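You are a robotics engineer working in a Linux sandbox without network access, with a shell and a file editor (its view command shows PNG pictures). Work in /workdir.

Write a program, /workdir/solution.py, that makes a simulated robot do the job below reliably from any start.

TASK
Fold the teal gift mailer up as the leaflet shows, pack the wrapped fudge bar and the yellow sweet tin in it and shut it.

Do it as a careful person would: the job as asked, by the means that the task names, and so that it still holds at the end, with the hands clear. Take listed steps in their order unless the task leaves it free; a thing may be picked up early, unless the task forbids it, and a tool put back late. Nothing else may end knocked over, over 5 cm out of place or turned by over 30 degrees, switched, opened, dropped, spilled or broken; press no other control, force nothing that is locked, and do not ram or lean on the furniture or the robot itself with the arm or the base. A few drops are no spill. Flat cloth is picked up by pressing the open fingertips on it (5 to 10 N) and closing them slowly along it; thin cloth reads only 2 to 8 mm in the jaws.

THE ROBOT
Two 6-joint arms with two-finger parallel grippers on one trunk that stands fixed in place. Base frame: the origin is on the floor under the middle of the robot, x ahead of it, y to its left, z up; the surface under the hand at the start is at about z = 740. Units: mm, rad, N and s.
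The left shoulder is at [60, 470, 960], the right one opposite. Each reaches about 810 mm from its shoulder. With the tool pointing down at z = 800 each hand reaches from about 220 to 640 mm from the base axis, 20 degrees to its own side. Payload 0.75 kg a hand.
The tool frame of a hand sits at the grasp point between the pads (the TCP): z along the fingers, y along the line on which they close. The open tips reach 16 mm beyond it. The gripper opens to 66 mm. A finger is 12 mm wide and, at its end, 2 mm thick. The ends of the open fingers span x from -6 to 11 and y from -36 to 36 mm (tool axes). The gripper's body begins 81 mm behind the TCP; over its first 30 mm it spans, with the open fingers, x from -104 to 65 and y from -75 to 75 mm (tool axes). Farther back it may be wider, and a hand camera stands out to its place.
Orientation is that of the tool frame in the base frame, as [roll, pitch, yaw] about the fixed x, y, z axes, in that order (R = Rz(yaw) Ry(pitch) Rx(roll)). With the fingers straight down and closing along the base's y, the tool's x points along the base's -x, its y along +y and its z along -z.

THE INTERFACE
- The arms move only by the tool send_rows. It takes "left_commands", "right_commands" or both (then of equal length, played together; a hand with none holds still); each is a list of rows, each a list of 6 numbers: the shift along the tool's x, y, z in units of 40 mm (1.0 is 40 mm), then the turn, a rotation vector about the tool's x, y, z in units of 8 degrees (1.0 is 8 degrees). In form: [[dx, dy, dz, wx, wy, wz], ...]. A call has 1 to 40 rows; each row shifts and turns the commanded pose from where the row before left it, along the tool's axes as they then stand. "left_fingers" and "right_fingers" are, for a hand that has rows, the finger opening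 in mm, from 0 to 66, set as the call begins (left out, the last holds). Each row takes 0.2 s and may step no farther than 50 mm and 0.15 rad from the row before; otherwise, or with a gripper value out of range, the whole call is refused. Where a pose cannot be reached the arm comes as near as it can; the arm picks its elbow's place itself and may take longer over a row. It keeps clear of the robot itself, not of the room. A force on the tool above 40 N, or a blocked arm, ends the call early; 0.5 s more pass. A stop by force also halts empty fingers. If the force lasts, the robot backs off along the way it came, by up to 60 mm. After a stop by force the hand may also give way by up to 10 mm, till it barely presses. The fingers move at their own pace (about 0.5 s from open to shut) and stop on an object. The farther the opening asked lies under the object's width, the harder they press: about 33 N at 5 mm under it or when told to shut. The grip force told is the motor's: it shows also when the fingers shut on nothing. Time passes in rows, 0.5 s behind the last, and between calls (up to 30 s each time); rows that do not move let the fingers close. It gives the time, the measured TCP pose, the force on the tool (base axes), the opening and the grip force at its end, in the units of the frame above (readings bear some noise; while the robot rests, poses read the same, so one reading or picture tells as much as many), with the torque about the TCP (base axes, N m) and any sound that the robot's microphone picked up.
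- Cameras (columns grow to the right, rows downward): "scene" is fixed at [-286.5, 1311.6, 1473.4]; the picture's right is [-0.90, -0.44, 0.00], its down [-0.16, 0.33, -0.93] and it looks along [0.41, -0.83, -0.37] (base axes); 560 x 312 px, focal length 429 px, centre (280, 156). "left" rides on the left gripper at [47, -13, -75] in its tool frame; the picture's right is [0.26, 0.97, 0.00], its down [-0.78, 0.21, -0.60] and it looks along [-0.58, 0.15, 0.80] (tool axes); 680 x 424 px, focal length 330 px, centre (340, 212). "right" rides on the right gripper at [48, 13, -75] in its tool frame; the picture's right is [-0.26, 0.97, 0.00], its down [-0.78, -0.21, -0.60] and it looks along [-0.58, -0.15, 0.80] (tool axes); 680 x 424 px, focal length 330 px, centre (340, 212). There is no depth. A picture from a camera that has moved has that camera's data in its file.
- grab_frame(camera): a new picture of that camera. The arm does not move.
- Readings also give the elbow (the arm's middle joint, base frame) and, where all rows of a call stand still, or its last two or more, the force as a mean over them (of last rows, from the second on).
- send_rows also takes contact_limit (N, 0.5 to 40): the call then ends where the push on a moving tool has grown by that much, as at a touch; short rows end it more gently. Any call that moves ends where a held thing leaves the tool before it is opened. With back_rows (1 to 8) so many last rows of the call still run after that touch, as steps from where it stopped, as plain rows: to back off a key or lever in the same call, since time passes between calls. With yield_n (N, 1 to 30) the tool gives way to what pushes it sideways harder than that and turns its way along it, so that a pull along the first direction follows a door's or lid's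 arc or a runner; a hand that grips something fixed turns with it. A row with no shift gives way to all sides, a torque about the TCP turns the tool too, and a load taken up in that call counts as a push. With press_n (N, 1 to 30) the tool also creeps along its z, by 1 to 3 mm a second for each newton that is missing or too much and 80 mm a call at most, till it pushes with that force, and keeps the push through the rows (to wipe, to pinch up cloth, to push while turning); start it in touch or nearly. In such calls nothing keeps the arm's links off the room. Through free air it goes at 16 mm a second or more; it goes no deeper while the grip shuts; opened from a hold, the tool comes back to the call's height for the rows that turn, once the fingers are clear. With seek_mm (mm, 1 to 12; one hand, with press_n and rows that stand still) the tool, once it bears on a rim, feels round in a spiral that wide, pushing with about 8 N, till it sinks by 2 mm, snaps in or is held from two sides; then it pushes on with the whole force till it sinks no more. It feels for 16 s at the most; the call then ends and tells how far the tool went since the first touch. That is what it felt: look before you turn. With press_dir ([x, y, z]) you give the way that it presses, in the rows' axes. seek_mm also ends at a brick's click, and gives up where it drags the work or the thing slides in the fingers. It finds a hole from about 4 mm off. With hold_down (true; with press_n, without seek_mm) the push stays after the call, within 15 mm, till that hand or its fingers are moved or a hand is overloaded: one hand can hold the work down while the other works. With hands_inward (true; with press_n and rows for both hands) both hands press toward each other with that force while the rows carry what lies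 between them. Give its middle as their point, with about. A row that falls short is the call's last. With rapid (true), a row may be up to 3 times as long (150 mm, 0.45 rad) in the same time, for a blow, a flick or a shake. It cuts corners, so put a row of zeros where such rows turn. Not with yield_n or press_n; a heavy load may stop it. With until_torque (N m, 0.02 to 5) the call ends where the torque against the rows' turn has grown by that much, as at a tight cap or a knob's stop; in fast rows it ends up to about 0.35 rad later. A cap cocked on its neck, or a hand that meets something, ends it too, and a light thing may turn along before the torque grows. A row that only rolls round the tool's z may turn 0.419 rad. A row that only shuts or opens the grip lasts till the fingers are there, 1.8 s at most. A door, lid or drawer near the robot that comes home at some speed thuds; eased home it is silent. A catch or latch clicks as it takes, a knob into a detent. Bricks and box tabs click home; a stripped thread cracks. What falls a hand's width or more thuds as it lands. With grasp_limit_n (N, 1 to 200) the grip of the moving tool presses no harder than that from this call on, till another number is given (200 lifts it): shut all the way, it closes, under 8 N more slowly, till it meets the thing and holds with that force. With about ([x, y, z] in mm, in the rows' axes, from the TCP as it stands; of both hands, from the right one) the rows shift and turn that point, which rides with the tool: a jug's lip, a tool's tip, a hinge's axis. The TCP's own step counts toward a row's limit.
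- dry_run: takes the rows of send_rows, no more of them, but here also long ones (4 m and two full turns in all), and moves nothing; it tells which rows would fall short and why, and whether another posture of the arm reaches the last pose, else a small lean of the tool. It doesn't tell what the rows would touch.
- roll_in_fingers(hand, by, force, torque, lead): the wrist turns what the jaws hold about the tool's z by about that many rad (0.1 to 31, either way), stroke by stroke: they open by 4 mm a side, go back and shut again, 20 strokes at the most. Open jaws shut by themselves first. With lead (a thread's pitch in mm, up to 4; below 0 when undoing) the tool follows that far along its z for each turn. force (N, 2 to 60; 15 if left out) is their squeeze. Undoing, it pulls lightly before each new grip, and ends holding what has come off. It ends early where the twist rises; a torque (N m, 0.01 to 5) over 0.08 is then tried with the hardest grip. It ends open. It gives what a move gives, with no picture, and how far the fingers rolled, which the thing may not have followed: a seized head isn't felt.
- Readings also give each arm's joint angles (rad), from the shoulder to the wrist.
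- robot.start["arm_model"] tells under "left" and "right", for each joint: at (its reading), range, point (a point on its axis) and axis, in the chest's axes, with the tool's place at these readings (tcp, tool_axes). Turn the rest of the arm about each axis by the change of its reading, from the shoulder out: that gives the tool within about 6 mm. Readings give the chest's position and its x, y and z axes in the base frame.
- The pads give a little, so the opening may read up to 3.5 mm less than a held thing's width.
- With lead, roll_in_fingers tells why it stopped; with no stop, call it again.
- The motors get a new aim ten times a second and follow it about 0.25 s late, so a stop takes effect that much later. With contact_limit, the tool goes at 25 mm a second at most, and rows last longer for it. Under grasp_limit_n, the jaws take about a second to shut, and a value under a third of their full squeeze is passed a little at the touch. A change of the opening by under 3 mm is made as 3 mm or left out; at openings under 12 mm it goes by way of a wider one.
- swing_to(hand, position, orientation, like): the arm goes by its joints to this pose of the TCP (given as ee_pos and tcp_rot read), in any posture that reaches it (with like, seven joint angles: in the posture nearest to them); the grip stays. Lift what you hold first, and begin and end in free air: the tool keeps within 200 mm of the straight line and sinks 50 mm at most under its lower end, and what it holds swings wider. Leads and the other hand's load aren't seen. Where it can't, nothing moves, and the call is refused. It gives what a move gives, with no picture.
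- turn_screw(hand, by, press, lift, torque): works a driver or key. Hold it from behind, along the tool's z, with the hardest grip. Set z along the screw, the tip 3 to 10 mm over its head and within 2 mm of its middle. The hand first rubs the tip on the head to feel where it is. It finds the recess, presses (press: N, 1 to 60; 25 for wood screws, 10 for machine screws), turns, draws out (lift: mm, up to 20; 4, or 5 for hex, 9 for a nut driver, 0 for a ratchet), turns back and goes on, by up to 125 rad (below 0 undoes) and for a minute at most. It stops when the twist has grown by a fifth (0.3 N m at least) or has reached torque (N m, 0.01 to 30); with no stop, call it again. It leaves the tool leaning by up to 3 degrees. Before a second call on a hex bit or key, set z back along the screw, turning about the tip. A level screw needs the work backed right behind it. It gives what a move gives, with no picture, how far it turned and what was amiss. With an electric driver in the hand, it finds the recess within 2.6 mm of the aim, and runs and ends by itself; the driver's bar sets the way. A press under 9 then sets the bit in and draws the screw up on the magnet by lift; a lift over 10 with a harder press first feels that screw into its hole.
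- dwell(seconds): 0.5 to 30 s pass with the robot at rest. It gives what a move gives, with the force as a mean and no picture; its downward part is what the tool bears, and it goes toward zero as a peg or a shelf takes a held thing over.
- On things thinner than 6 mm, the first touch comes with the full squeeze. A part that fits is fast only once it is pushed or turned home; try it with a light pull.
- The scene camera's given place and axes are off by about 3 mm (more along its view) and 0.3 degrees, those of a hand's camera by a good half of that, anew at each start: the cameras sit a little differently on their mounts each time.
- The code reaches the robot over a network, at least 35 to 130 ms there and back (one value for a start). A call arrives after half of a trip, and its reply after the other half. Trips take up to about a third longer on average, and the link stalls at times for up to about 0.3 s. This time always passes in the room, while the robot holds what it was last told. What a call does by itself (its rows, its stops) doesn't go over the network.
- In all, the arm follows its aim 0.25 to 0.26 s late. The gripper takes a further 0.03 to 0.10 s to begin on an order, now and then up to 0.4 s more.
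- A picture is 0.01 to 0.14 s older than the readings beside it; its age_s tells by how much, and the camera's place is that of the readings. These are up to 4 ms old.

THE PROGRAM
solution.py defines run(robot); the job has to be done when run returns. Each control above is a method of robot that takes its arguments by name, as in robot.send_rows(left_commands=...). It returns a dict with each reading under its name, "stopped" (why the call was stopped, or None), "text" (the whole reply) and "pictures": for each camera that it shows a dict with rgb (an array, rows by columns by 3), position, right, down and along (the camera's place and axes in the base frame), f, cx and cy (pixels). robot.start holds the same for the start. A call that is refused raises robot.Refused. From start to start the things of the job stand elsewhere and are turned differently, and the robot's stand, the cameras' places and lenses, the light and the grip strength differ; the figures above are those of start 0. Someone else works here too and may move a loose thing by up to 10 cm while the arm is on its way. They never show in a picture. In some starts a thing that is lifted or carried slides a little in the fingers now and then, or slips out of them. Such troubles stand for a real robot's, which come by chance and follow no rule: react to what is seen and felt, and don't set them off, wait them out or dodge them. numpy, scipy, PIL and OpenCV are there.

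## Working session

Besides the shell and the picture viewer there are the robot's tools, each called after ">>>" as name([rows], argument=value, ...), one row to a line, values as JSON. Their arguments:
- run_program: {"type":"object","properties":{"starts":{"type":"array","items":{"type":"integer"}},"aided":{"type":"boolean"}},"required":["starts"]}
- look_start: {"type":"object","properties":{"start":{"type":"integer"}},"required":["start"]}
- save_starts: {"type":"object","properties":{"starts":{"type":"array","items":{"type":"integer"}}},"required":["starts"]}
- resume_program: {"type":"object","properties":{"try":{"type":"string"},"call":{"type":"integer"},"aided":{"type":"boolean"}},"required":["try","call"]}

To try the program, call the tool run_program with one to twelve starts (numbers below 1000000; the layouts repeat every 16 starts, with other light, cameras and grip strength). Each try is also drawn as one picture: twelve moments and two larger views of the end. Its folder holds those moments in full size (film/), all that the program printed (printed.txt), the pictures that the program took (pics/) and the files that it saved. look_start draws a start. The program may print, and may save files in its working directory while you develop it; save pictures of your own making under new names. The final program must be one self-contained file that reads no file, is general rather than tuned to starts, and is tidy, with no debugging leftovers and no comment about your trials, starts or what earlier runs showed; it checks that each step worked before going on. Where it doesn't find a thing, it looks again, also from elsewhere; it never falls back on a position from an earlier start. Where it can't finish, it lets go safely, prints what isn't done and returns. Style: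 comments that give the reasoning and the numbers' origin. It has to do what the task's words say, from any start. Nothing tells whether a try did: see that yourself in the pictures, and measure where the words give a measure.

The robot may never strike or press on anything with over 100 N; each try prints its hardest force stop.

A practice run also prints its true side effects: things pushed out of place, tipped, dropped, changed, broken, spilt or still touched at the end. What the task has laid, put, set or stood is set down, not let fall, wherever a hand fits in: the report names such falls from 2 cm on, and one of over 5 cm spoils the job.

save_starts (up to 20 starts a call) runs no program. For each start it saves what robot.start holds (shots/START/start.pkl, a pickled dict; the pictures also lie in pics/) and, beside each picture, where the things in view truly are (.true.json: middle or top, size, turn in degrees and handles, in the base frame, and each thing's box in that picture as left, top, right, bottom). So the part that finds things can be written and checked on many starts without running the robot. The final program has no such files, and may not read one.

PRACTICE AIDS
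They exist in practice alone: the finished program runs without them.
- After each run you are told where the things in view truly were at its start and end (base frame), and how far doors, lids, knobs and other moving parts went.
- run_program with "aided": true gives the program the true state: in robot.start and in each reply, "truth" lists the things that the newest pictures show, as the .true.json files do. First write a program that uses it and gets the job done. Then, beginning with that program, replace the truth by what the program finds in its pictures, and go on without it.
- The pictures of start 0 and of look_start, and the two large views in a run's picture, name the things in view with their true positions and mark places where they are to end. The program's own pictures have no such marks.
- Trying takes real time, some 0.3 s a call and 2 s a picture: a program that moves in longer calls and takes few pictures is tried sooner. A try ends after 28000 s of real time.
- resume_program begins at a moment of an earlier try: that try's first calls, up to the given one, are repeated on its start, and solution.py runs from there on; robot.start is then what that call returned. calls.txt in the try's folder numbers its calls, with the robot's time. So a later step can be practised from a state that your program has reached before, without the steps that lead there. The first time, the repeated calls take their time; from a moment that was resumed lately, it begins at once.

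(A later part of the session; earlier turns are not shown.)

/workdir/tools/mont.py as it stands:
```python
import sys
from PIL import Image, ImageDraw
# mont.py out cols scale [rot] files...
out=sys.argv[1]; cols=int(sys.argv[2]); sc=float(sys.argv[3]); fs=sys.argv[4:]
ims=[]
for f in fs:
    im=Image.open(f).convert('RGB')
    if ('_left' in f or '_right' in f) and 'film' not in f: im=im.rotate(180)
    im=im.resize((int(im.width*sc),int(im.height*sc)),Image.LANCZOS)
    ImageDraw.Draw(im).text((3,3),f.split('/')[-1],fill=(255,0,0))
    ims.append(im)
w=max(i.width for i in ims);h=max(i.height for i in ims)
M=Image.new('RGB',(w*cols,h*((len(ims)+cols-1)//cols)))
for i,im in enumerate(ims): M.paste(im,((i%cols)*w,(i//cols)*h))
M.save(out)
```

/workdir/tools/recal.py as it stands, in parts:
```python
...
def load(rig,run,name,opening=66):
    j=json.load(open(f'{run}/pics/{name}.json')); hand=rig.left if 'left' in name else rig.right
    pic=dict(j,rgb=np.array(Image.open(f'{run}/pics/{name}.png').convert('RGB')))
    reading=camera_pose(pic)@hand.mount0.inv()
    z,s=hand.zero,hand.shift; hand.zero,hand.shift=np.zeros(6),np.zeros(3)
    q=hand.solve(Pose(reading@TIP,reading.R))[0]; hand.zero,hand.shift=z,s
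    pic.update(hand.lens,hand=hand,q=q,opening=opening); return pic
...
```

```bash
cd /workdir; for s in 211 218 212 213; do echo "=== $s"; grep -an "" runs/087_start$s/log.txt | sed -n '/shutting the lid/,$p' | cut -c1-200 | head -45; done
```

```text
=== 211
377:== shutting the lid
378:469 pin_side.place:11 o17.9 r[   0 -101   60] e[ 0 -1 -2] |  | 367,93,-7
379:470 pin_side.place:11 o17.9 r[   0 -100   61] e[ 0  0 -1] |  | 367,93,-7
380:471 pin_side.place:11 o17.9 r[   0 -100   61] e[ 0  0 -1] |  | 367,93,-7
381:472 pin_side:12 o21.3 r[ -1 -82  54] e[11 17 39] |  | 368,97,-7
382:474 shut.place:28 l[ 57 -27 166] e[ 0 -2  1] | rT 95 rI 86 | 367,97,-7
383:475 shut.place:28 l[ 57 -27 166] e[ 0 -2  0] |  | 367,97,-7
384:476 shut:29 l[ -9 -23 131] e[2 2 3] | LID 28 TF 76 | 367,97,-7
385:477 shut:31 o38.4 l[ -3 -25 119] e[-2  0  2] | LID 33 TF 116 | 367,97,-7
386:478 shut:34 o38.9 l[-17 -26  99] e[-1 -1  3] | LID 49 TF 118 | 367,97,-7
387:479 shut:34 o38.6 l[-21 -26  90] e[-1 -1  4] | LID 57 | 367,97,-7
388:480 shut:34 o38.9 l[-25 -27  80] e[-4 -2  2] | LID 69 TF 112 | 367,97,-7
389:481 shut:34 o38.9 l[-26 -27  75] e[-5 -2  2] | LID 75 TF 110 | 367,97,-7
390:482 shut:38 o48.2 l[-27 -25  80] e[3 0 2] | LID 73 TF 102 | 367,97,-7
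391:483 shut:38 o56.3 l[-33 -22  77] e[5 3 2] | LID 77 TF 100 | 367,97,-7
392:484 shut:38 o64.4 l[-36 -22  75] e[7 3 4] | LID 81 TF 97 | 367,97,-7
393:485 shut:39 o63.8 l[-36 -22  74] e[10 -2 16] |  | 367,97,-7
394:486 shut.let_go:40 o64.4 l[-34 -19 143] e[ 2  4 -1] |  | 367,97,-7
395:487 shut.let_go:41 o17.9 r[ -1 -86 125] e[0 1 1] | rT 93 | 367,99,-7
396:490 seen 1 0.001 x 371(-4) y 99(+2) yaw -7(-0) LID 82(+1) TF 91(-6)? lFE 81(-9)
397:492 seen 2 0.001 x 372(-3) y 97(+1) yaw -7(-0) LID 82(+0) TF 90(-8) lFE 82(-7)
398:mark shutting the lid 492
399:494 press_lid:4 l[-37   0  74] e[10 -7 28] | BW 88 LID 85 TF 94 | 367,99,-7
400:TROUBLE the lid does not go down
401:495 back_off:2 l[-37   1  75] e[0 1 1] | BW 89 LID 83 TF 95 | 367,99,-7
402:496 back_off:6 o14.0 l[-36   1  76] e[1 1 2] |  | 367,99,-7
403:497 back_off:10 o14.0 l[-35   3 165] e[2 2 1] |  | 367,99,-7
404:498 back_off:2 o17.9 r[  -8 -483  294] e[ 1 -1  2] |  | 367,99,-7
405:499 back_off:6 o31.9 r[  -7 -483  294] e[2 0 2] |  | 367,99,-7
406:502 seen 1 0.000 x 371(-4) y 99(+3) yaw -7(-0) LID 84(+1) TF 88(-7)? lFE 81(-9)
407:504 seen 2 0.000 x 372(-4) y 98(+1) yaw -7(-0) LID 83(+0) TF 89(-7) lFE 82(-8)
408:506 press_lid:4 l[-35   0  74] e[11 -7 25] | BW 87 LID 86 TF 92 | 368,99,-7
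409:TROUBLE the lid does not go down
410:507 back_off:2 l[-33   1  74] e[2 2 1] | BW 89 LID 83 TF 95 | 368,99,-7
411:508 back_off:6 o14.0 l[-32   1  75] e[3 1 2] |  | 367,99,-6
412:509 back_off:10 o14.0 l[-32   4 164] e[3 3 0] |  | 367,99,-6
413:510 back_off:2 o31.9 r[ -15 -485  289] e[-1 -1  0] |  | 367,99,-6
414:511 back_off:6 o45.9 r[ -15 -486  288] e[-2 -1 -1] |  | 367,99,-6
415:514 seen 1 0.000 x 371(-4) y 100(+3) yaw -7(-0) LID 83(+1) TF 90(-5)? lFE 81(-9)
416:516 seen 2 0.000 x 372(-3) y 98(+2) yaw -7(+0) LID 83(+0) TF 91(-4) rI 93(+7)
417:518 press_lid:4 l[-36   2  74] e[10 -5 25] |  | 367,99,-6
418:TROUBLE the lid does not go down
419:519 back_off:2 l[-33   5  75] e[2 2 2] |  | 367,99,-6
420:520 back_off:6 o14.0 l[-33   4  76] e[3 2 3] |  | 367,99,-6
421:521 back_off:10 o14.0 l[-34   6 164] e[2 3 1] |  | 367,99,-6
=== 218
360:== shutting the lid
361:453 pin_side.place:11 o17.6 r[  -2 -100   61] e[-2  0 -1] |  | 380,85,-8
362:454 pin_side.place:11 o17.6 r[  0 -99  62] e[0 1 0] |  | 380,85,-8
363:455 pin_side:12 o21.1 r[  1 -83  54] e[13 17 39] | rT 95 rI 86 | 381,90,-8
364:457 shut.place:28 l[ 49 -25 171] e[3 0 2] |  | 381,90,-8
365:458 shut.place:28 l[ 48 -24 171] e[2 1 2] |  | 381,90,-8
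366:459 shut.place:28 l[ 48 -24 171] e[2 1 2] |  | 381,90,-8
367:460 shut.place:28 l[ 48 -24 170] e[2 1 2] |  | 381,90,-8
368:461 shut:29 l[ -9 -24 132] e[5 1 4] | LID 24 TF 83 | 381,90,-8
369:462 shut:31 o37.1 l[ -2 -28 121] e[ 2 -3  6] | LID 28 TF 122 | 380,91,-8
370:463 shut:34 o37.4 l[-14 -28 102] e[ 4 -3  7] | LID 43 TF 126 | 380,91,-8
371:464 shut:34 o37.4 l[-17 -28  92] e[ 4 -3  7] | LID 52 TF 128 | 380,91,-8
372:465 shut:34 o37.8 l[-19 -29  83] e[ 4 -4  7] | LID 60 TF 130 | 380,91,-8
373:466 shut:34 o37.8 l[-20 -29  79] e[ 3 -4  8] | LID 66 | 380,91,-8
374:467 shut:38 o49.0 l[-24 -29  84] e[ 7 -4  7] | LID 65 TF 110 | 380,91,-8
375:468 shut:38 o56.3 l[-31 -25  80] e[9 0 5] | LID 73 TF 102 | 380,91,-8
376:469 shut:38 o64.6 l[-35 -25  75] e[9 0 5] | LID 80 TF 98 | 380,91,-8
377:470 shut:39 o64.0 l[-35 -25  73] e[12 -5 16] | LID 82 | 380,91,-8
378:471 shut.let_go:40 o64.3 l[-32 -24 143] e[3 1 0] | LID 79 | 380,91,-8
379:472 shut.let_go:41 o18.2 r[  3 -88 122] e[ 2 -1 -2] | rT 94 | 381,91,-8
380:475 seen 1 0.004 x 375(-2) y 95(-0) yaw -7(-0) FW 85(-4) LID 79(+0) TF 93(-6)? lFE 80(-9) rT 89(-4)
381:477 seen 2 0.003 x 376(-1) y 95(-1) yaw -7(-0) FW 85(-5) LID 79(-0) TF 93(-5) lFE 85(-5)
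382:mark shutting the lid 477
383:479 press_lid:4 l[-36  -3  73] e[ 11 -10  26] | LID 83 TF 96 | 381,91,-8
384:TROUBLE the lid does not go down
385:480 back_off:2 l[-33  -5  77] e[ 3 -2  4] |  | 381,91,-8
386:481 back_off:6 o14.1 l[-32  -6  77] e[ 3 -2  5] |  | 381,91,-8
387:482 back_off:10 o14.1 l[-35  -3 164] e[ 2 -1  2] |  | 381,91,-8
388:483 back_off:2 o18.2 r[ -17 -485  285] e[-1 -2 -2] |  | 381,91,-8
389:484 back_off:6 o32.3 r[ -17 -485  284] e[-1 -2 -2] |  | 381,91,-8
390:487 seen 1 0.000 x 378(+1) y 96(+0) yaw -7(+0) FW 84(-5) LID 95(+13)? TF 82(-14)? lFE 85(-5) rT 89(-4) rI 93(+7)
391:489 seen 2 0.000 x 377(+0) y 95(-1) yaw -7(-0) FW 84(-5) LID 96(+13) TF 81(-15) lFE 85(-5) lBE 84(-6)
392:491 press_lid:4 l[-35  -3  73] e[  9 -10  23] |  | 381,91,-8
393:TROUBLE the lid does not go down
394:492 back_off:2 l[-34  -4  75] e[ 2 -1  3] |  | 381,91,-8
395:493 back_off:6 o14.1 l[-33  -5  76] e[ 2 -2  4] |  | 381,91,-8
396:494 back_off:10 o14.1 l[-34  -3 163] e[2 0 1] |  | 381,91,-8
397:495 back_off:2 o32.3 r[ -16 -482  287] e[ 0  0 -1] |  | 381,91,-8
398:496 back_off:6 o46.4 r[ -16 -482  287] e[ 0 -1 -1] |  | 381,91,-8
399:499 seen 1 0.004 x 376(-1) y 95(-0) yaw -7(-0) FW 84(-5) LID 94(+11)? TF 84(-12)? lFE 85(-5) lBE 84(-6)
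400:501 seen 2 0.002 x 376(-1) y 94(-1) yaw -7(-0) FW 84(-5) LID 96(+13) TF 82(-14) lFE 84(-5) lBE 83(-7)
401:503 press_lid:4 l[-35  -3  73] e[ 10 -10  23] |  | 381,91,-8
402:TROUBLE the lid does not go down
403:504 back_off:2 l[-32  -5  76] e[ 2 -2  4] |  | 381,91,-8
404:505 back_off:6 o14.1 l[-32  -5  77] e[ 3 -2  4] |  | 381,91,-8
=== 212
384:== shutting the lid
385:478 pin_side.place:11 o17.9 r[  -2 -100   62] e[-2  0 -1] |  | 372,94,-7
386:479 pin_side.place:11 o17.9 r[  0 -99  63] e[0 1 1] |  | 372,94,-7
387:480 pin_side:12 o21.2 r[  2 -82  54] e[14 17 40] | rT 90 rI 90 | 373,101,-7
388:482 shut.place:28 l[ 45 -26 171] e[ 4 -1  1] | rT 93 rI 88 | 373,101,-7
389:483 shut.place:28 l[ 42 -25 171] e[1 0 2] |  | 373,101,-7
390:484 shut:29 l[-10 -21 132] e[4 4 4] | BW 91 LID 26 TF 84 rI 87 | 372,101,-7
391:485 shut:31 o38.9 l[ -4 -23 119] e[0 2 4] | LID 30 TF 124 rT 94 | 372,101,-7
392:486 shut:34 o38.8 l[-14 -23 100] e[3 2 5] | LID 46 TF 128 | 372,101,-7
393:487 shut:34 o38.8 l[-19 -23  91] e[3 2 6] | LID 53 rI 86 | 372,101,-7
394:488 shut:34 o38.8 l[-25 -24  80] e[-2  1  4] | LID 68 TF 123 | 372,101,-7
395:489 shut:34 o39.3 l[-25 -24  76] e[-3  1  5] | BW 89 LID 74 | 372,101,-7
396:490 shut:38 o48.6 l[-28 -24  82] e[2 1 5] | BW 91 LID 72 TF 103 | 372,101,-7
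397:491 shut:38 o55.9 l[-34 -22  79] e[6 3 4] | LID 78 TF 100 | 372,101,-7
398:492 shut:38 o64.3 l[-37 -22  74] e[7 3 5] | LID 84 TF 95 | 372,101,-7
399:493 shut:39 o63.6 l[-38 -21  67] e[ 9 -1 10] | LID 91 TF 88 | 372,101,-7
400:494 shut.let_go:40 o63.9 l[-38 -15 136] e[ 0  5 -1] |  | 372,101,-7
401:495 shut.let_go:41 o18.0 r[  3 -88 123] e[ 1 -1 -1] |  | 373,101,-7
402:498 seen 1 0.000 x 373(+1) y 97(-2) yaw -7(+0) LID 88(-3) TF 91(+3)? lFE 82(-7) rT 89(-4)
403:500 seen 2 0.000 x 372(+0) y 98(-1) yaw -8(-0) LID 89(-2) TF 92(+3)? lFE 82(-7) rT 90(-4)
404:mark shutting the lid 500
405:502 press_lid:4 l[-41   2  60] e[ 5 -5 13] |  | 373,102,-7
406:503 press_lid.let_go:7 l[-41   2 129] e[ 0  1 -1] |  | 373,102,-7
407:505 seen 1 0.000 x 373(+1) y 98(-2) yaw -7(+0) LID 89(-2) TF 89(+1)? lFE 82(-8) rT 90(-4)
408:507 seen 2 0.000 x 373(+1) y 99(-0) yaw -8(+0) LID 90(-2) TF 90(+1)? lFE 82(-7) rT 90(-4) rI 93(+7)
409:509 end |  | 373,102,-7
=== 213
373:== shutting the lid
374:465 pin_side.place:11 o17.9 r[  -2 -101   61] e[-2 -1 -2] |  | 376,92,-8
375:466 pin_side.place:11 o17.9 r[  -1 -100   62] e[-1  0 -1] |  | 376,92,-8
376:467 pin_side.place:11 o17.9 r[   0 -100   62] e[0 0 0] |  | 376,92,-8
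377:468 pin_side:12 o20.7 r[  2 -83  55] e[13 16 41] | rT 90 rI 90 | 377,96,-8
378:469 shut.travel:27 l[ 77  19 213] e[ 3 -1  2] | rT 95 rI 86 | 377,96,-8
379:470 shut.place:28 l[ 43 -26 170] e[ 2 -1  1] |  | 377,96,-8
380:471 shut.place:28 l[ 43 -26 170] e[ 1 -1  1] |  | 377,96,-8
381:472 shut.place:28 l[ 41 -26 170] e[-1 -1  1] | LID -5 | 377,96,-8
382:473 shut:29 l[-16 -24 130] e[4 1 5] | BW 91 LID 32 | 377,96,-8
383:474 shut:31 o38.6 l[-11 -27 116] e[-1 -2  4] | LID 38 TF 117 | 377,96,-7
384:475 shut:34 o39.0 l[-22 -27  96] e[ 0 -2  4] | LID 53 TF 119 | 377,96,-7
385:476 shut:34 o38.8 l[-25 -27  85] e[ 0 -2  4] | LID 61 | 377,96,-7
386:477 shut:34 o39.0 l[-29 -27  75] e[-3 -2  3] | LID 73 TF 113 | 377,96,-7
387:478 shut:34 o39.0 l[-30 -27  70] e[-4 -2  3] | BW 90 LID 79 TF 110 | 377,96,-7
388:479 shut:38 o48.1 l[-32 -26  76] e[ 3 -1  3] | BW 91 TF 99 | 377,96,-7
389:480 shut:38 o56.2 l[-38 -24  74] e[5 1 3] | LID 84 TF 95 | 377,96,-7
390:481 shut:38 o64.4 l[-41 -24  71] e[6 1 5] | LID 88 TF 91 | 377,96,-7
391:482 shut:39 o64.0 l[-41 -23  67] e[10 -3 14] | LID 91 TF 88 | 377,96,-7
392:483 shut.let_go:40 o64.2 l[-41 -21 136] e[ 0  2 -1] |  | 377,96,-7
393:484 shut.let_go:41 o18.2 r[  3 -87 124] e[1 0 0] | rT 93 | 377,97,-7
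394:487 seen 1 0.000 x 378(+4) y 94(-4) yaw -7(+0) LID 88(-4) TF 93(+5)? lFE 82(-8)
395:489 seen 2 0.000 x 377(+2) y 96(-3) yaw -7(+0) LID 89(-3) TF 92(+4)? lFE 82(-7) rI 93(+7)
396:mark shutting the lid 489
397:491 press_lid:4 l[-39   2  60] e[ 6 -5 13] |  | 377,97,-7
398:492 press_lid.let_go:7 l[-40   3 128] e[-1  1 -3] |  | 377,97,-7
399:494 seen 1 0.000 x 377(+3) y 94(-4) yaw -7(+0) LID 87(-5) TF 90(+2)? lFE 81(-8)
400:496 seen 2 0.000 x 377(+2) y 96(-3) yaw -7(+0) LID 88(-3) TF 89(+1) lFE 82(-8) rI 93(+7)
401:498 end |  | 377,97,-7
```

```bash
cd /workdir; for d in runs/084* runs/087*; do echo -n "$d: "; grep -a "^      bar\|^      tin" $d/log.txt | tail -2 | tr '\n' ' '; echo; done; cat src/e_model.py
```

```text
runs/084_start196:       bar [-22.  12.  12.] -91 0       tin [ 23. -23.  12.] -90 0 
runs/084_start197:       bar [-21.  16.  12.] -91 0       tin [ 23. -20.  12.] -90 0 
runs/084_start198:       bar [-22.  17.  12.] -90 0       tin [ 22. -20.  12.] -88 0 
runs/084_start199:       bar [-20.  11.  12.] -91 0       tin [ 27. -21.  12.] -90 0 
runs/084_start200:       bar [-25.  14.  12.] -91 0       tin [ 20. -21.  12.] -90 0 
runs/084_start201:       bar [-22.  10.  12.] -90 0       tin [ 25. -24.  12.] -90 0 
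runs/084_start202:       bar [-21.  16.  12.] -92 0       tin [ 24. -23.  12.] -91 0 
runs/084_start203: 
runs/084_start204:       bar [-20.   8.  12.] -91 0       tin [ 24. -24.  12.] -91 0 
runs/084_start205:       bar [-19.  17.  12.] -91 0       tin [ 26. -21.  12.] -91 0 
runs/084_start206:       bar [-20.  14.  12.] -90 0       tin [ 25. -24.  12.] -89 0 
runs/084_start207:       bar [-21.  11.  12.] -90 0       tin [ 23. -23.  12.] -90 0 
runs/087_start208:       bar [-20.  11.  12.] -91 0       tin [ 25. -24.  12.] -92 0 
runs/087_start209:       bar [-20.  13.  12.] -89 0       tin [ 25. -21.  12.] -91 0 
runs/087_start210:       bar [-104.  223.   18.] 7 90       tin [ 25. -26.  12.] -88 0 
runs/087_start211:       bar [-18.   8.  12.] -91 0       tin [ 27. -20.  12.] -91 0 
runs/087_start212:       bar [-22.  13.  12.] -91 0       tin [ 25. -25.  12.] -91 0 
runs/087_start213:       bar [-24.  13.  12.] -90 0       tin [ 23. -26.  12.] -91 0 
runs/087_start214:       bar [-20.  12.  12.] -91 0       tin [ 22. -23.  12.] -91 0 
runs/087_start215:       bar [-18.  13.  12.] -90 0       tin [ 29. -20.  12.] -94 0 
runs/087_start216:       bar [-22.  12.  12.] -91 0       tin [ 24. -24.  12.] -90 0 
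runs/087_start217:       bar [-21.  16.  12.] -92 0       tin [ 23. -23.  12.] -92 0 
runs/087_start218:       bar [-19.  12.  12.] -91 0       tin [ 26. -23.  12.] -90 0 
runs/087_start219:       bar [-19.  14.  12.] -91 0       tin [ 27. -23.  12.] -91 0 


# ---------------------------------------------------------------- the mailer as hinged panels
# Creases and outlines are measured in rectified pictures of the flat blank. A side panel's name
# carries its side: 1 is left, -1 is right.

WALL, SIDE, EAR = 53.5, 88.3, 85.0       # creases of front and back wall (x), side walls and ears (y)
HEIGHT, LID = 60.7, 103.5                # from the floor's crease to the lid's, and on to the tuck flap's
WING = 76.7                              # creases of the lid's wings (y)


def make_panels():
    """name: (parent, a point of the crease, the direction away from it, outline), all on the flat blank."""
    def whole(half):
        return half + [(x, -y) for x, y in half[::-1]]

    panels = {
        "floor": (None, (0, 0), (1, 0), whole([(WALL, SIDE), (-WALL, SIDE)])),
        "front": ("floor", (-WALL, 0), (-1, 0), whole([(-WALL, EAR), (-114.2, EAR), (-114.2, 10), (-107, 7), (-104, 1)])),
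        "back": ("floor", (WALL, 0), (1, 0), whole([(114.2, EAR), (WALL, EAR)])),
        "lid": ("back", (114.2, 0), (1, 0), whole([(217.7, WING), (114.2, WING)])),
        "tuck": ("lid", (217.7, 0), (1, 0),
                 whole([(272, 50), (270.3, 58), (265.6, 65.1), (258.4, 69.8), (250, 71.5), (217.7, 71.5)])),
    }
    ear = [(56.5, EAR), (112, EAR), (111, 109), (97.5, 133), (60, 133), (56.5, 129)]
    sides = {
        "outer": ("floor", SIDE, [(-54.3, SIDE), (54.3, SIDE), (54.3, 149.3), (-54.3, 149.3)]),
        "top": ("outer", 149.3, [(-50.3, 149.3), (50.3, 149.3), (50.3, 156.1), (-50.3, 156.1)]),
        "inner": ("top", 156.1, [(-50.3, 156.1), (50.3, 156.1), (48, 215), (-48, 215)]),
        "front ear": ("front", EAR, [(-x, y) for x, y in ear]),
        "back ear": ("back", EAR, ear),
        "wing": ("lid", WING, [(117.5, WING), (211.5, WING), (194, 128), (161.5, 128), (150, 120.5), (140, 113),
                               (130, 103), (122, 91), (118, 80)]),
    }
    for side in (1, -1):
        for name, (parent, crease, outline) in sides.items():
            panels[name, side] = (parent if parent in panels else (parent, side), (0, side * crease), (0, side),
                                  [(x, side * y) for x, y in outline])
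    return {name: (parent, vec(*point, CARD / 2), vec(*out, 0), np.array([(x, y, CARD / 2) for x, y in outline]))
            for name, (parent, point, out, outline) in panels.items()}


PANELS = make_panels()
HINGES = list(PANELS)[1:]


class Mailer:
    """Where the mailer stands, and how far each panel is folded up from its parent (degrees)."""

    def __init__(self, pose, angles=None):
        self.pose = pose
        self.angles = dict.fromkeys(HINGES, 0.0)
        self.angles.update(angles or {})

    def folded(self, angles):
        return Mailer(self.pose, {**self.angles, **angles})

    def frame(self, name):
        """The pose that takes a panel's points on the flat blank to where they are now."""
        parent = PANELS[name][0]
        return self.frame(parent) @ self.hinge(name) if parent else self.pose

    def frames(self):
        """The frames of all panels, as arrays of origins and of axes."""
        found = {"floor": self.pose}
        for name in HINGES:
            found[name] = found[PANELS[name][0]] @ self.hinge(name)
        return np.array([f.p for f in found.values()]), np.array([f.R for f in found.values()])

    def hinge(self, name):
        _, crease, out, _ = PANELS[name]
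        turn = rot(vec(out[1], -out[0], 0) * np.radians(self.angles[name]))
        return Pose(crease - turn @ crease, turn)

    def on(self, name, radius, along=0.0, off=0.0):
        """A point of a panel: so far from its crease, along the crease's x or y, and off its outer face."""
        _, crease, out, _ = PANELS[name]
        return self.frame(name) @ (crease + out * radius + np.abs(np.cross(out, UP)) * along - UP * (off + CARD / 2))
```

View /workdir/runs/087_start211/film.png

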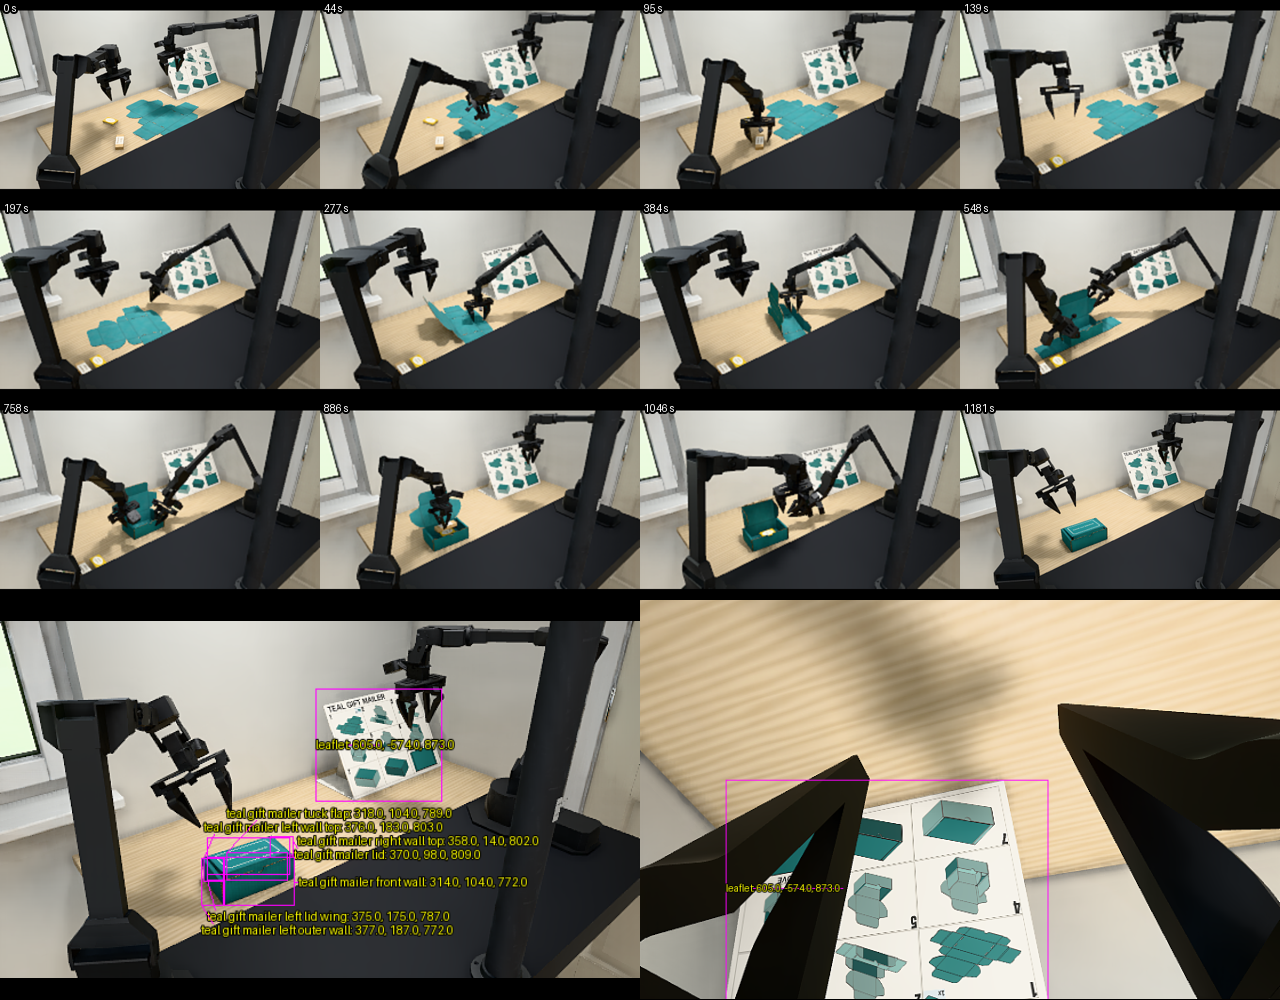

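```bash
cd /workdir; cat src/dev.py | head -150; cat runs/087_start211/printed.txt | tail -30
```

```text
# ======== development harness
import pickle, copy, os
MOCK = False
CHEAT = False
LOG = []
def note(*a): LOG.append(' '.join(str(x) for x in a))
np.set_printoptions(suppress=True, linewidth=200, precision=1)
SHORT = {'front wall':'FW','back wall':'BW','lid':'LID','tuck flap':'TF','outer wall':'O','wall top':'T','inner wall':'I','front ear':'FE','back ear':'BE','lid wing':'W'}
ORDER = 'FW BW LID TF lO lT lI lFE lBE lW rO rT rI rFE rBE rW'.split()
class Spy:
    """counts calls, keeps the state after each for resuming, logs the truth"""
    def __init__(s, robot, n=0):
        s.robot, s.start, s.Refused, s.n, s.states, s.rig, s.truth, s.log, s.pics = robot, robot.start, robot.Refused, n, {}, None, robot.start.get('truth'), [], []
    def __getattr__(s, name):
        f = getattr(s.robot, name)
        def call(**k):
            r = f(**k); s.n += 1
            if r.get('truth'): s.truth = r['truth']
            if r.get('stopped'): note('   STOP', s.n, r['stopped'][:150])
            for line in r['text'].splitlines():
                if any(w in line for w in ('sound', 'heard', 'short', 'click', 'thud', 'micro')): note('   ', s.n, line[:200])
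            s.log.append((s.n, name, dict({a: b for a, b in r.items() if a not in ('pictures', 'text')}, cmd={h.name: (h.command.p, h.command.R, h.aim.copy(), h.way.copy(), h.sag.copy()) for h in s.rig.hands})))
            return r
        return call
def angles(truth):
    out = {}
    for t in truth or []:
        if 'now' in t:
            n = t['name'].replace('teal gift mailer ', ''); p = ''
            if n.startswith(('left', 'right')): p, n = n[0], n.split(' ', 1)[1]
            out[p + SHORT[n]] = t['now']
    return out
def true_box(truth):
    m = [t for t in truth or [] if t['name'] == 'teal gift mailer']
    return m[0] if m else None
def say(rig, tag='', box=None, hands=()):
    s = rig.robot; a = angles(s.truth); m = true_box(s.truth)
    line = '%d %s' % (s.n, tag)
    for h in hands: line += ' %s%s e%s' % (h.name[0], (box.inv() @ h.tip().p).round().astype(int), (box.R.T @ h.error()).round().astype(int))
    seen = s.__dict__.setdefault('seen', {}); new = [k for k in ORDER if k in a and abs(a[k] - seen.get(k, 0)) > 1]; seen.update({k: a[k] for k in new})
    line += ' | ' + ' '.join('%s %.0f' % (k, a[k]) for k in new)
    if m: line += ' | %d,%d,%d' % (m['centre'][0], m['centre'][1], m['yaw'] + 90) + (' tilt %s' % m['tilt'] if m['tilt'] else '')
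    note(line)
KEYS = {'FW':'front','BW':'back','LID':'lid','TF':'tuck'}
for _p,_s in (('l',1),('r',-1)):
    for _k,_n in (('O','outer'),('T','top'),('I','inner'),('FE','front ear'),('BE','back ear'),('W','wing')): KEYS[_p+_k]=(_n,_s)
ALONG = {'front ear':-84,'back ear':84,'wing':166}
def short(n):
    n = n.replace('teal gift mailer ', ''); p = ''
    if n.startswith(('left', 'right')): p, n = n[0], n.split(' ', 1)[1]
    return p + SHORT[n]
def true_mailer(truth, last):
    """the true mailer in the true base frame"""
    m = last.folded({KEYS[k]: v for k, v in angles(truth).items()}); m.pose = flat(0,0,0); A=[];B=[]
    known = {KEYS[k] for k in angles(truth)} | {'floor'}
    for t in truth:
        if t['name']=='teal gift mailer': A.append((0,0)); B.append(t['centre'][:2]); yaw=t['yaw']+90
        elif 'pivot' in t:
            n=KEYS[short(t['name'])]; p=PANELS[n][0]; ok=True
            while p: ok&=p in known; p=PANELS[p][0]
            if ok: A.append(m.on(n,0,ALONG.get(n[0],0),-CARD/2)[:2]); B.append(t['pivot'][:2])
    if len(A)<3: return None
    A,B=np.array(A,float),np.array(B,float); a,b=A-A.mean(0),B-B.mean(0)
    yaw=np.degrees(np.arctan2((a[:,0]*b[:,1]-a[:,1]*b[:,0]).sum(),(a*b).sum()))
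    m.pose=flat(*(B.mean(0)-rz(yaw)[:2,:2]@A.mean(0)),yaw); return m
def gauge(rig, pose):
    m = not MOCK and rig.robot.truth and true_mailer(rig.robot.truth, Mailer(pose))
    rig.right.gauge = pose @ m.pose.inv() if m else Pose((0,0,0), np.eye(3))
    note('gauge', rig.right.gauge.p.round(1), round(rig.right.gauge.yaw(), 1))
def true_thing(rig, word):
    for log in rig.robot.log[::-1]+[(0,0,rig.robot.start)]:
        for t in log[2].get('truth') or []:
            if word.split()[0] in t['name']: return rig.right.gauge @ flat(*t['centre'][:2], t['yaw'])
DONE = dict(first=0, done=[])
def skipped(rig, what): return what in DONE['done']
def mark(rig, name, **extra):
    s = rig.robot; DONE['first'] = extra.get('first', DONE['first']); DONE['done'] = DONE['done'] + [name]; extra = dict(DONE)
    s.states[name] = copy.deepcopy(dict(n=s.n, hands=[{k: (dict(v.__dict__) if isinstance(v, (Pose, Chain)) else v) for k, v in h.__dict__.items()} for h in rig.hands], extra=dict(extra, box=rig.box, things=rig.things)))
    note('mark', name, s.n)
def plain(x):
    if isinstance(x, Pose): return {'__pose__': (x.p, x.R)}
    if isinstance(x, Hand): return x.name
    if isinstance(x, Mailer): return {'__mailer__': (plain(x.pose), x.angles)}
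    if isinstance(x, dict): return {k: plain(v) for k, v in x.items()}
    if isinstance(x, (list, tuple)): return type(x)(plain(v) for v in x)
    return x
def unplain(x):
    if isinstance(x, dict) and '__mailer__' in x: return Mailer(unplain(x['__mailer__'][0]), x['__mailer__'][1])
    if isinstance(x, dict): return Pose(*x['__pose__']) if '__pose__' in x else {k: unplain(v) for k, v in x.items()}
    if isinstance(x, (list, tuple)): return type(x)(unplain(v) for v in x)
    return x
def restore(robot, st):
    rig = Rig.__new__(Rig); rig.robot = Spy(robot, st['n']); hs = []
    for d in st['hands']:
        h = Hand.__new__(Hand)
        for k, v in d.items():
            if k == 'chain': c = Chain.__new__(Chain); c.__dict__.update(v); v = c
            elif isinstance(v, dict) and set(v) == {'p', 'R'}: v = Pose(v['p'], v['R'])
            setattr(h, k, v)
        hs.append(h)
    rig.left, rig.right = rig.hands = tuple(hs); rig.clicks = 0; extra = dict(st['extra']); rig.box = extra.pop('box', None); rig.things = extra.pop('things', {}); DONE['done'] = extra.pop('done', [])
    return rig, extra
final_run = run
def run(robot):
    import traceback, base64
    if STATE: rig, extra = restore(robot, unplain(pickle.loads(base64.b64decode(STATE))))
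    else: rig, extra = Rig(Spy(robot)), {}
    rig.robot.rig = NOW['rig'] = rig
    try: experiment(rig, **extra)
    except Failed as e: note('FAILED', e, [(f.name, f.lineno) for f in traceback.extract_tb(e.__traceback__)][-5:]); print(LOG[-1])
    except Exception: note(traceback.format_exc()[-1500:]); print(LOG[-1][-300:])
    print('tries', sum(l.startswith('==') for l in LOG), 'trouble', sum('TROUBLE' in l for l in LOG))
    open('log.txt', 'w').write('\n'.join(LOG) + '\n')
    pickle.dump(plain(SIGHTS), open('sights.pkl', 'wb'))
    pickle.dump(plain(rig.robot.states), open('states.pkl', 'wb'))
    pickle.dump((rig.robot.log, rig.robot.pics), open('log.pkl', 'wb'))
def dwell(rig, s):
    if not MOCK: rig.take(rig.robot.dwell(seconds=s))
def things(rig, box):
    if MOCK: return
    for t in rig.robot.truth or []:
        if 'fudge' in t['name'] or 'tin' in t['name']:
            p = box.pose.inv() @ rig.right.gauge @ Pose(t['centre'], rz(t['yaw'])); note('     ', t['name'][-3:], p.p.round(), round(p.yaw()), t.get('tilt'))
SIGHTS = []
def keep(v):
    if not hasattr(v, 'kept'): v.kept = dict(png=cv2.imencode('.png', v.pic['rgb'])[1], lens={k: v.pic[k] for k in ('f','cx','cy')}, camera=(v.camera.p, v.camera.R), hidden=cv2.imencode('.png', v.hidden)[1])
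    return v.kept
def seen(rig, views, guesses, spread, x, wrong, sure):
    if MOCK: return
    m = rig.robot.truth and true_mailer(rig.robot.truth, mailer_of(x)); t = None
    names = ['x','y','yaw'] + [{v: k for k, v in KEYS.items()}[n] for n in HINGES]
    if m:
        m.pose = rig.right.gauge @ m.pose; t = state_of(m)
    SIGHTS.append(dict(n=rig.robot.n, views=[keep(v) for v in views], guesses=guesses, spread=spread, x=x, truth=t, known=list(angles(rig.robot.truth))))
    note(rig.robot.n, 'seen', len(views), '%.3f' % wrong, ' '.join('%s %.0f' % (names[k], x[k]) + ('(%+.0f)' % (x[k]-t[k]) if m and (k < 3 or names[k] in SIGHTS[-1]['known']) else '') + ('?' if sure[k] > 5 else '') for k in range(19) if k < 3 or spread[k] > 5 or (m and abs(x[k]-t[k]) > 4)))
def noted(rig, view, found):
    if MOCK: return
    SIGHTS.append(dict(n=rig.robot.n, views=[keep(view)], found=found, true={w: true_thing(rig, w) for w in THINGS} if rig.robot.truth else None))
    for k, p in found.items():
        t = rig.robot.truth and true_thing(rig, k)
        note(rig.robot.n, 'spot', k, p.p[:2].round(), round(p.yaw()), *([(p.p - t.p)[:2].round(1), round((p.yaw() - t.yaw() + 90) % 180 - 90)] if t else []))
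    if not found: note(rig.robot.n, 'spot none')

# ---- hooks round the program's own functions
import sys
NOW = {}
def hook(owner, name):
    def wrap(f):
FAILED the lid does not stay shut [('run', 2232), ('experiment', 2319), ('job', 2314), ('shut_lid', 2104)]
tries 18 trouble 5
```

```bash
cd /workdir; ls runs/087_start211/pics | tail -40; ls runs/087_start218/pics | tail -30
```

```text
449_left.json
449_left.png
452_right.json
452_right.png
460_left.json
460_left.png
471_left.json
471_left.png
487_left.json
487_left.png
489_left.json
489_left.png
500_right.json
500_right.png
502_right.json
502_right.png
515_right.json
515_right.png
520_left.json
520_left.png
544_left.json
544_left.png
546_left.json
546_left.png
557_left.json
557_left.png
559_left.json
559_left.png
569_left.json
569_left.png
571_left.json
571_left.png
581_left.json
581_left.png
584_left.json
584_left.png
594_left.json
594_left.png
596_left.json
596_left.png
476_left.json
476_left.png
478_left.json
478_left.png
485_right.json
485_right.png
500_right.json
500_right.png
505_left.json
505_left.png
530_left.json
530_left.png
532_left.json
532_left.png
543_left.json
543_left.png
545_left.json
545_left.png
555_left.json
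555_left.png
557_left.json
557_left.png
567_left.json
567_left.png
569_left.json
569_left.png
580_left.json
580_left.png
582_left.json
582_left.png
```

```bash
cd /workdir; cat > /tmp/tt.py <<'E'
import pickle,sys,numpy as np
for r in sys.argv[2:]:
    log,_=pickle.load(open(f'runs/{r}/log.pkl','rb'))
    last={}
    print('==',r)
    for n,name,d in log:
        T=d.get('truth') or []
        m=[t for t in T if t['name']=='teal gift mailer']
        if not m or n<int(sys.argv[1]): continue
        m=m[0]; a=np.radians(m['yaw']+90); R=np.array([[np.cos(a),-np.sin(a)],[np.sin(a),np.cos(a)]])
        s=''
        for t in T:
            if 'fudge' in t['name'] or 'tin' in t['name']:
                p=R.T@(np.array(t['centre'][:2])-m['centre'][:2]); k=t['name'][-3:]
                v=(round(p[0]),round(p[1]),t['centre'][2],round(t['yaw']-m['yaw']))
                if k not in last or max(abs(np.array(v)-last[k]))>1.5: s+=f' {k} {v}'; last[k]=v
        if s: print(n,s)
    print([ (t['name'],t.get('size')) for t in T if 'fudge' in t['name'] or 'tin' in t['name']], 'last',last)
E
python3 /tmp/tt.py 380 087_start211 087_start218 087_start212 087_start215
```

```text
== 087_start211
380  bar (-98, 233, 749.0, 96) tin (26, -19, 752.0, 0)
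386  bar (-98, 236, 749.0, 95)
387  bar (-31, 13, 836.0, 1)
388  bar (-20, 12, 827.0, 1)
389  bar (-21, 10, 827.0, 1)
390  bar (-23, 8, 827.0, 0)
392  bar (-21, 10, 759.0, 0)
393  bar (-19, 10, 752.0, -1)
406  tin (28, -20, 752.0, 0)
407  tin (27, -18, 756.0, 0)
408  bar (-20, 9, 754.0, 0)
414  tin (25, -19, 757.0, 0)
428  bar (-21, 11, 755.0, 0)
430  bar (-21, 9, 755.0, 0)
431  bar (-23, 10, 754.0, 1)
434  tin (24, -19, 759.0, 0)
454  bar (-24, 9, 757.0, 1)
457  bar (-24, 9, 755.0, 1)
458  bar (-32, 9, 754.0, -1) tin (17, -19, 759.0, 0)
463  bar (-31, 9, 752.0, -1) tin (18, -19, 752.0, 0)
[('wrapped fudge bar', [96.0, 36.0, 18.0]), ('yellow sweet tin', [70.0, 46.0, 18.0])] last {'bar': (-31, 9, 752.0, -1), 'tin': (18, -19, 752.0, 0)}
== 087_start218
380  bar (-98, 228, 749.0, 96) tin (26, -23, 752.0, 0)
381  bar (-28, 16, 835.0, 1)
382  bar (-17, 12, 824.0, 0)
383  bar (-20, 12, 824.0, 0)
384  bar (-20, 10, 760.0, 0)
385  bar (-19, 10, 752.0, -1)
401  tin (26, -24, 754.0, 0)
415  bar (-21, 11, 753.0, -1)
419  bar (-23, 11, 753.0, -1) tin (25, -24, 756.0, 0)
437  bar (-23, 11, 755.0, -1) tin (25, -24, 754.0, 0)
442  bar (-30, 12, 753.0, -2) tin (18, -23, 755.0, 0)
447  tin (18, -23, 752.0, 0)
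[('wrapped fudge bar', [96.0, 36.0, 18.0]), ('yellow sweet tin', [70.0, 46.0, 18.0])] last {'bar': (-30, 12, 753.0, -2), 'tin': (18, -23, 752.0, 0)}
== 087_start212
380  bar (-101, 228, 749.0, 96) tin (-100, 162, 749.0, 94)
382  tin (16, -22, 838.0, 1)
383  tin (23, -25, 826.0, 0)
384  tin (26, -24, 827.0, 0)
386  tin (24, -24, 827.0, 1)
387  tin (23, -23, 762.0, 0)
388  bar (-103, 228, 749.0, 96) tin (24, -24, 752.0, 0)
401  bar (-102, 226, 749.0, 97)
402  bar (-28, 17, 834.0, 1)
403  bar (-17, 14, 825.0, 0)
404  bar (-17, 12, 826.0, 0)
406  bar (-21, 12, 824.0, 0)
407  bar (-21, 11, 757.0, 0)
408  bar (-19, 12, 752.0, 0) tin (29, -26, 752.0, 0)
424  tin (28, -26, 754.0, -1)
436  bar (-19, 12, 754.0, -1) tin (28, -26, 756.0, -1)
438  bar (-21, 13, 754.0, -1)
444  tin (26, -25, 756.0, 0)
453  bar (-23, 12, 754.0, -1)
454  tin (25, -26, 754.0, 1)
467  bar (-22, 10, 753.0, -1)
472  tin (26, -27, 752.0, 1)
[('wrapped fudge bar', [96.0, 36.0, 18.0]), ('yellow sweet tin', [70.0, 46.0, 18.0])] last {'bar': (-22, 10, 753.0, -1), 'tin': (26, -27, 752.0, 1)}
== 087_start215
380  bar (-105, 222, 749.0, 97) tin (-92, 156, 749.0, 97)
382  bar (-104, 220, 749.0, 97) tin (-90, 154, 749.0, 97)
385  bar (-100, 222, 749.0, 96) tin (-88, 156, 749.0, 96)
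386  bar (-99, 225, 749.0, 96) tin (-87, 159, 749.0, 96)
397  tin (-84, 156, 749.0, 96)
398  tin (16, -18, 837.0, 0)
399  tin (26, -18, 825.0, 0)
400  tin (25, -20, 826.0, 0)
402  tin (22, -19, 824.0, 0)
403  tin (26, -19, 760.0, 0)
404  bar (-98, 227, 749.0, 95) tin (25, -19, 752.0, -2)
416  bar (-98, 225, 749.0, 96)
417  bar (-29, 17, 835.0, 0)
418  bar (-19, 16, 824.0, 0)
419  bar (-17, 16, 823.0, 0)
420  bar (-20, 16, 825.0, 0)
422  bar (-19, 13, 761.0, -1)
423  bar (-21, 13, 752.0, 0) tin (27, -20, 752.0, -4)
439  tin (26, -20, 754.0, -4)
452  tin (26, -20, 756.0, -4)
454  bar (-21, 13, 754.0, 0)
456  bar (-23, 14, 753.0, 0)
462  bar (-25, 14, 753.0, -1) tin (24, -19, 756.0, -4)
477  tin (25, -19, 754.0, -5)
488  tin (26, -19, 752.0, -4)
[('wrapped fudge bar', [96.0, 36.0, 18.0]), ('yellow sweet tin', [70.0, 46.0, 18.0])] last {'bar': (-25, 14, 753.0, -1), 'tin': (26, -19, 752.0, -4)}
```

```bash
cd /workdir; P=runs/087_start211/pics; Q=runs/087_start218/pics; python3 tools/mont.py /tmp/a.png 2 1.0 $P/515_right.png $P/520_left.png $P/594_left.png $P/596_left.png $Q/505_left.png $Q/582_left.png
```

```text
(no output)
```

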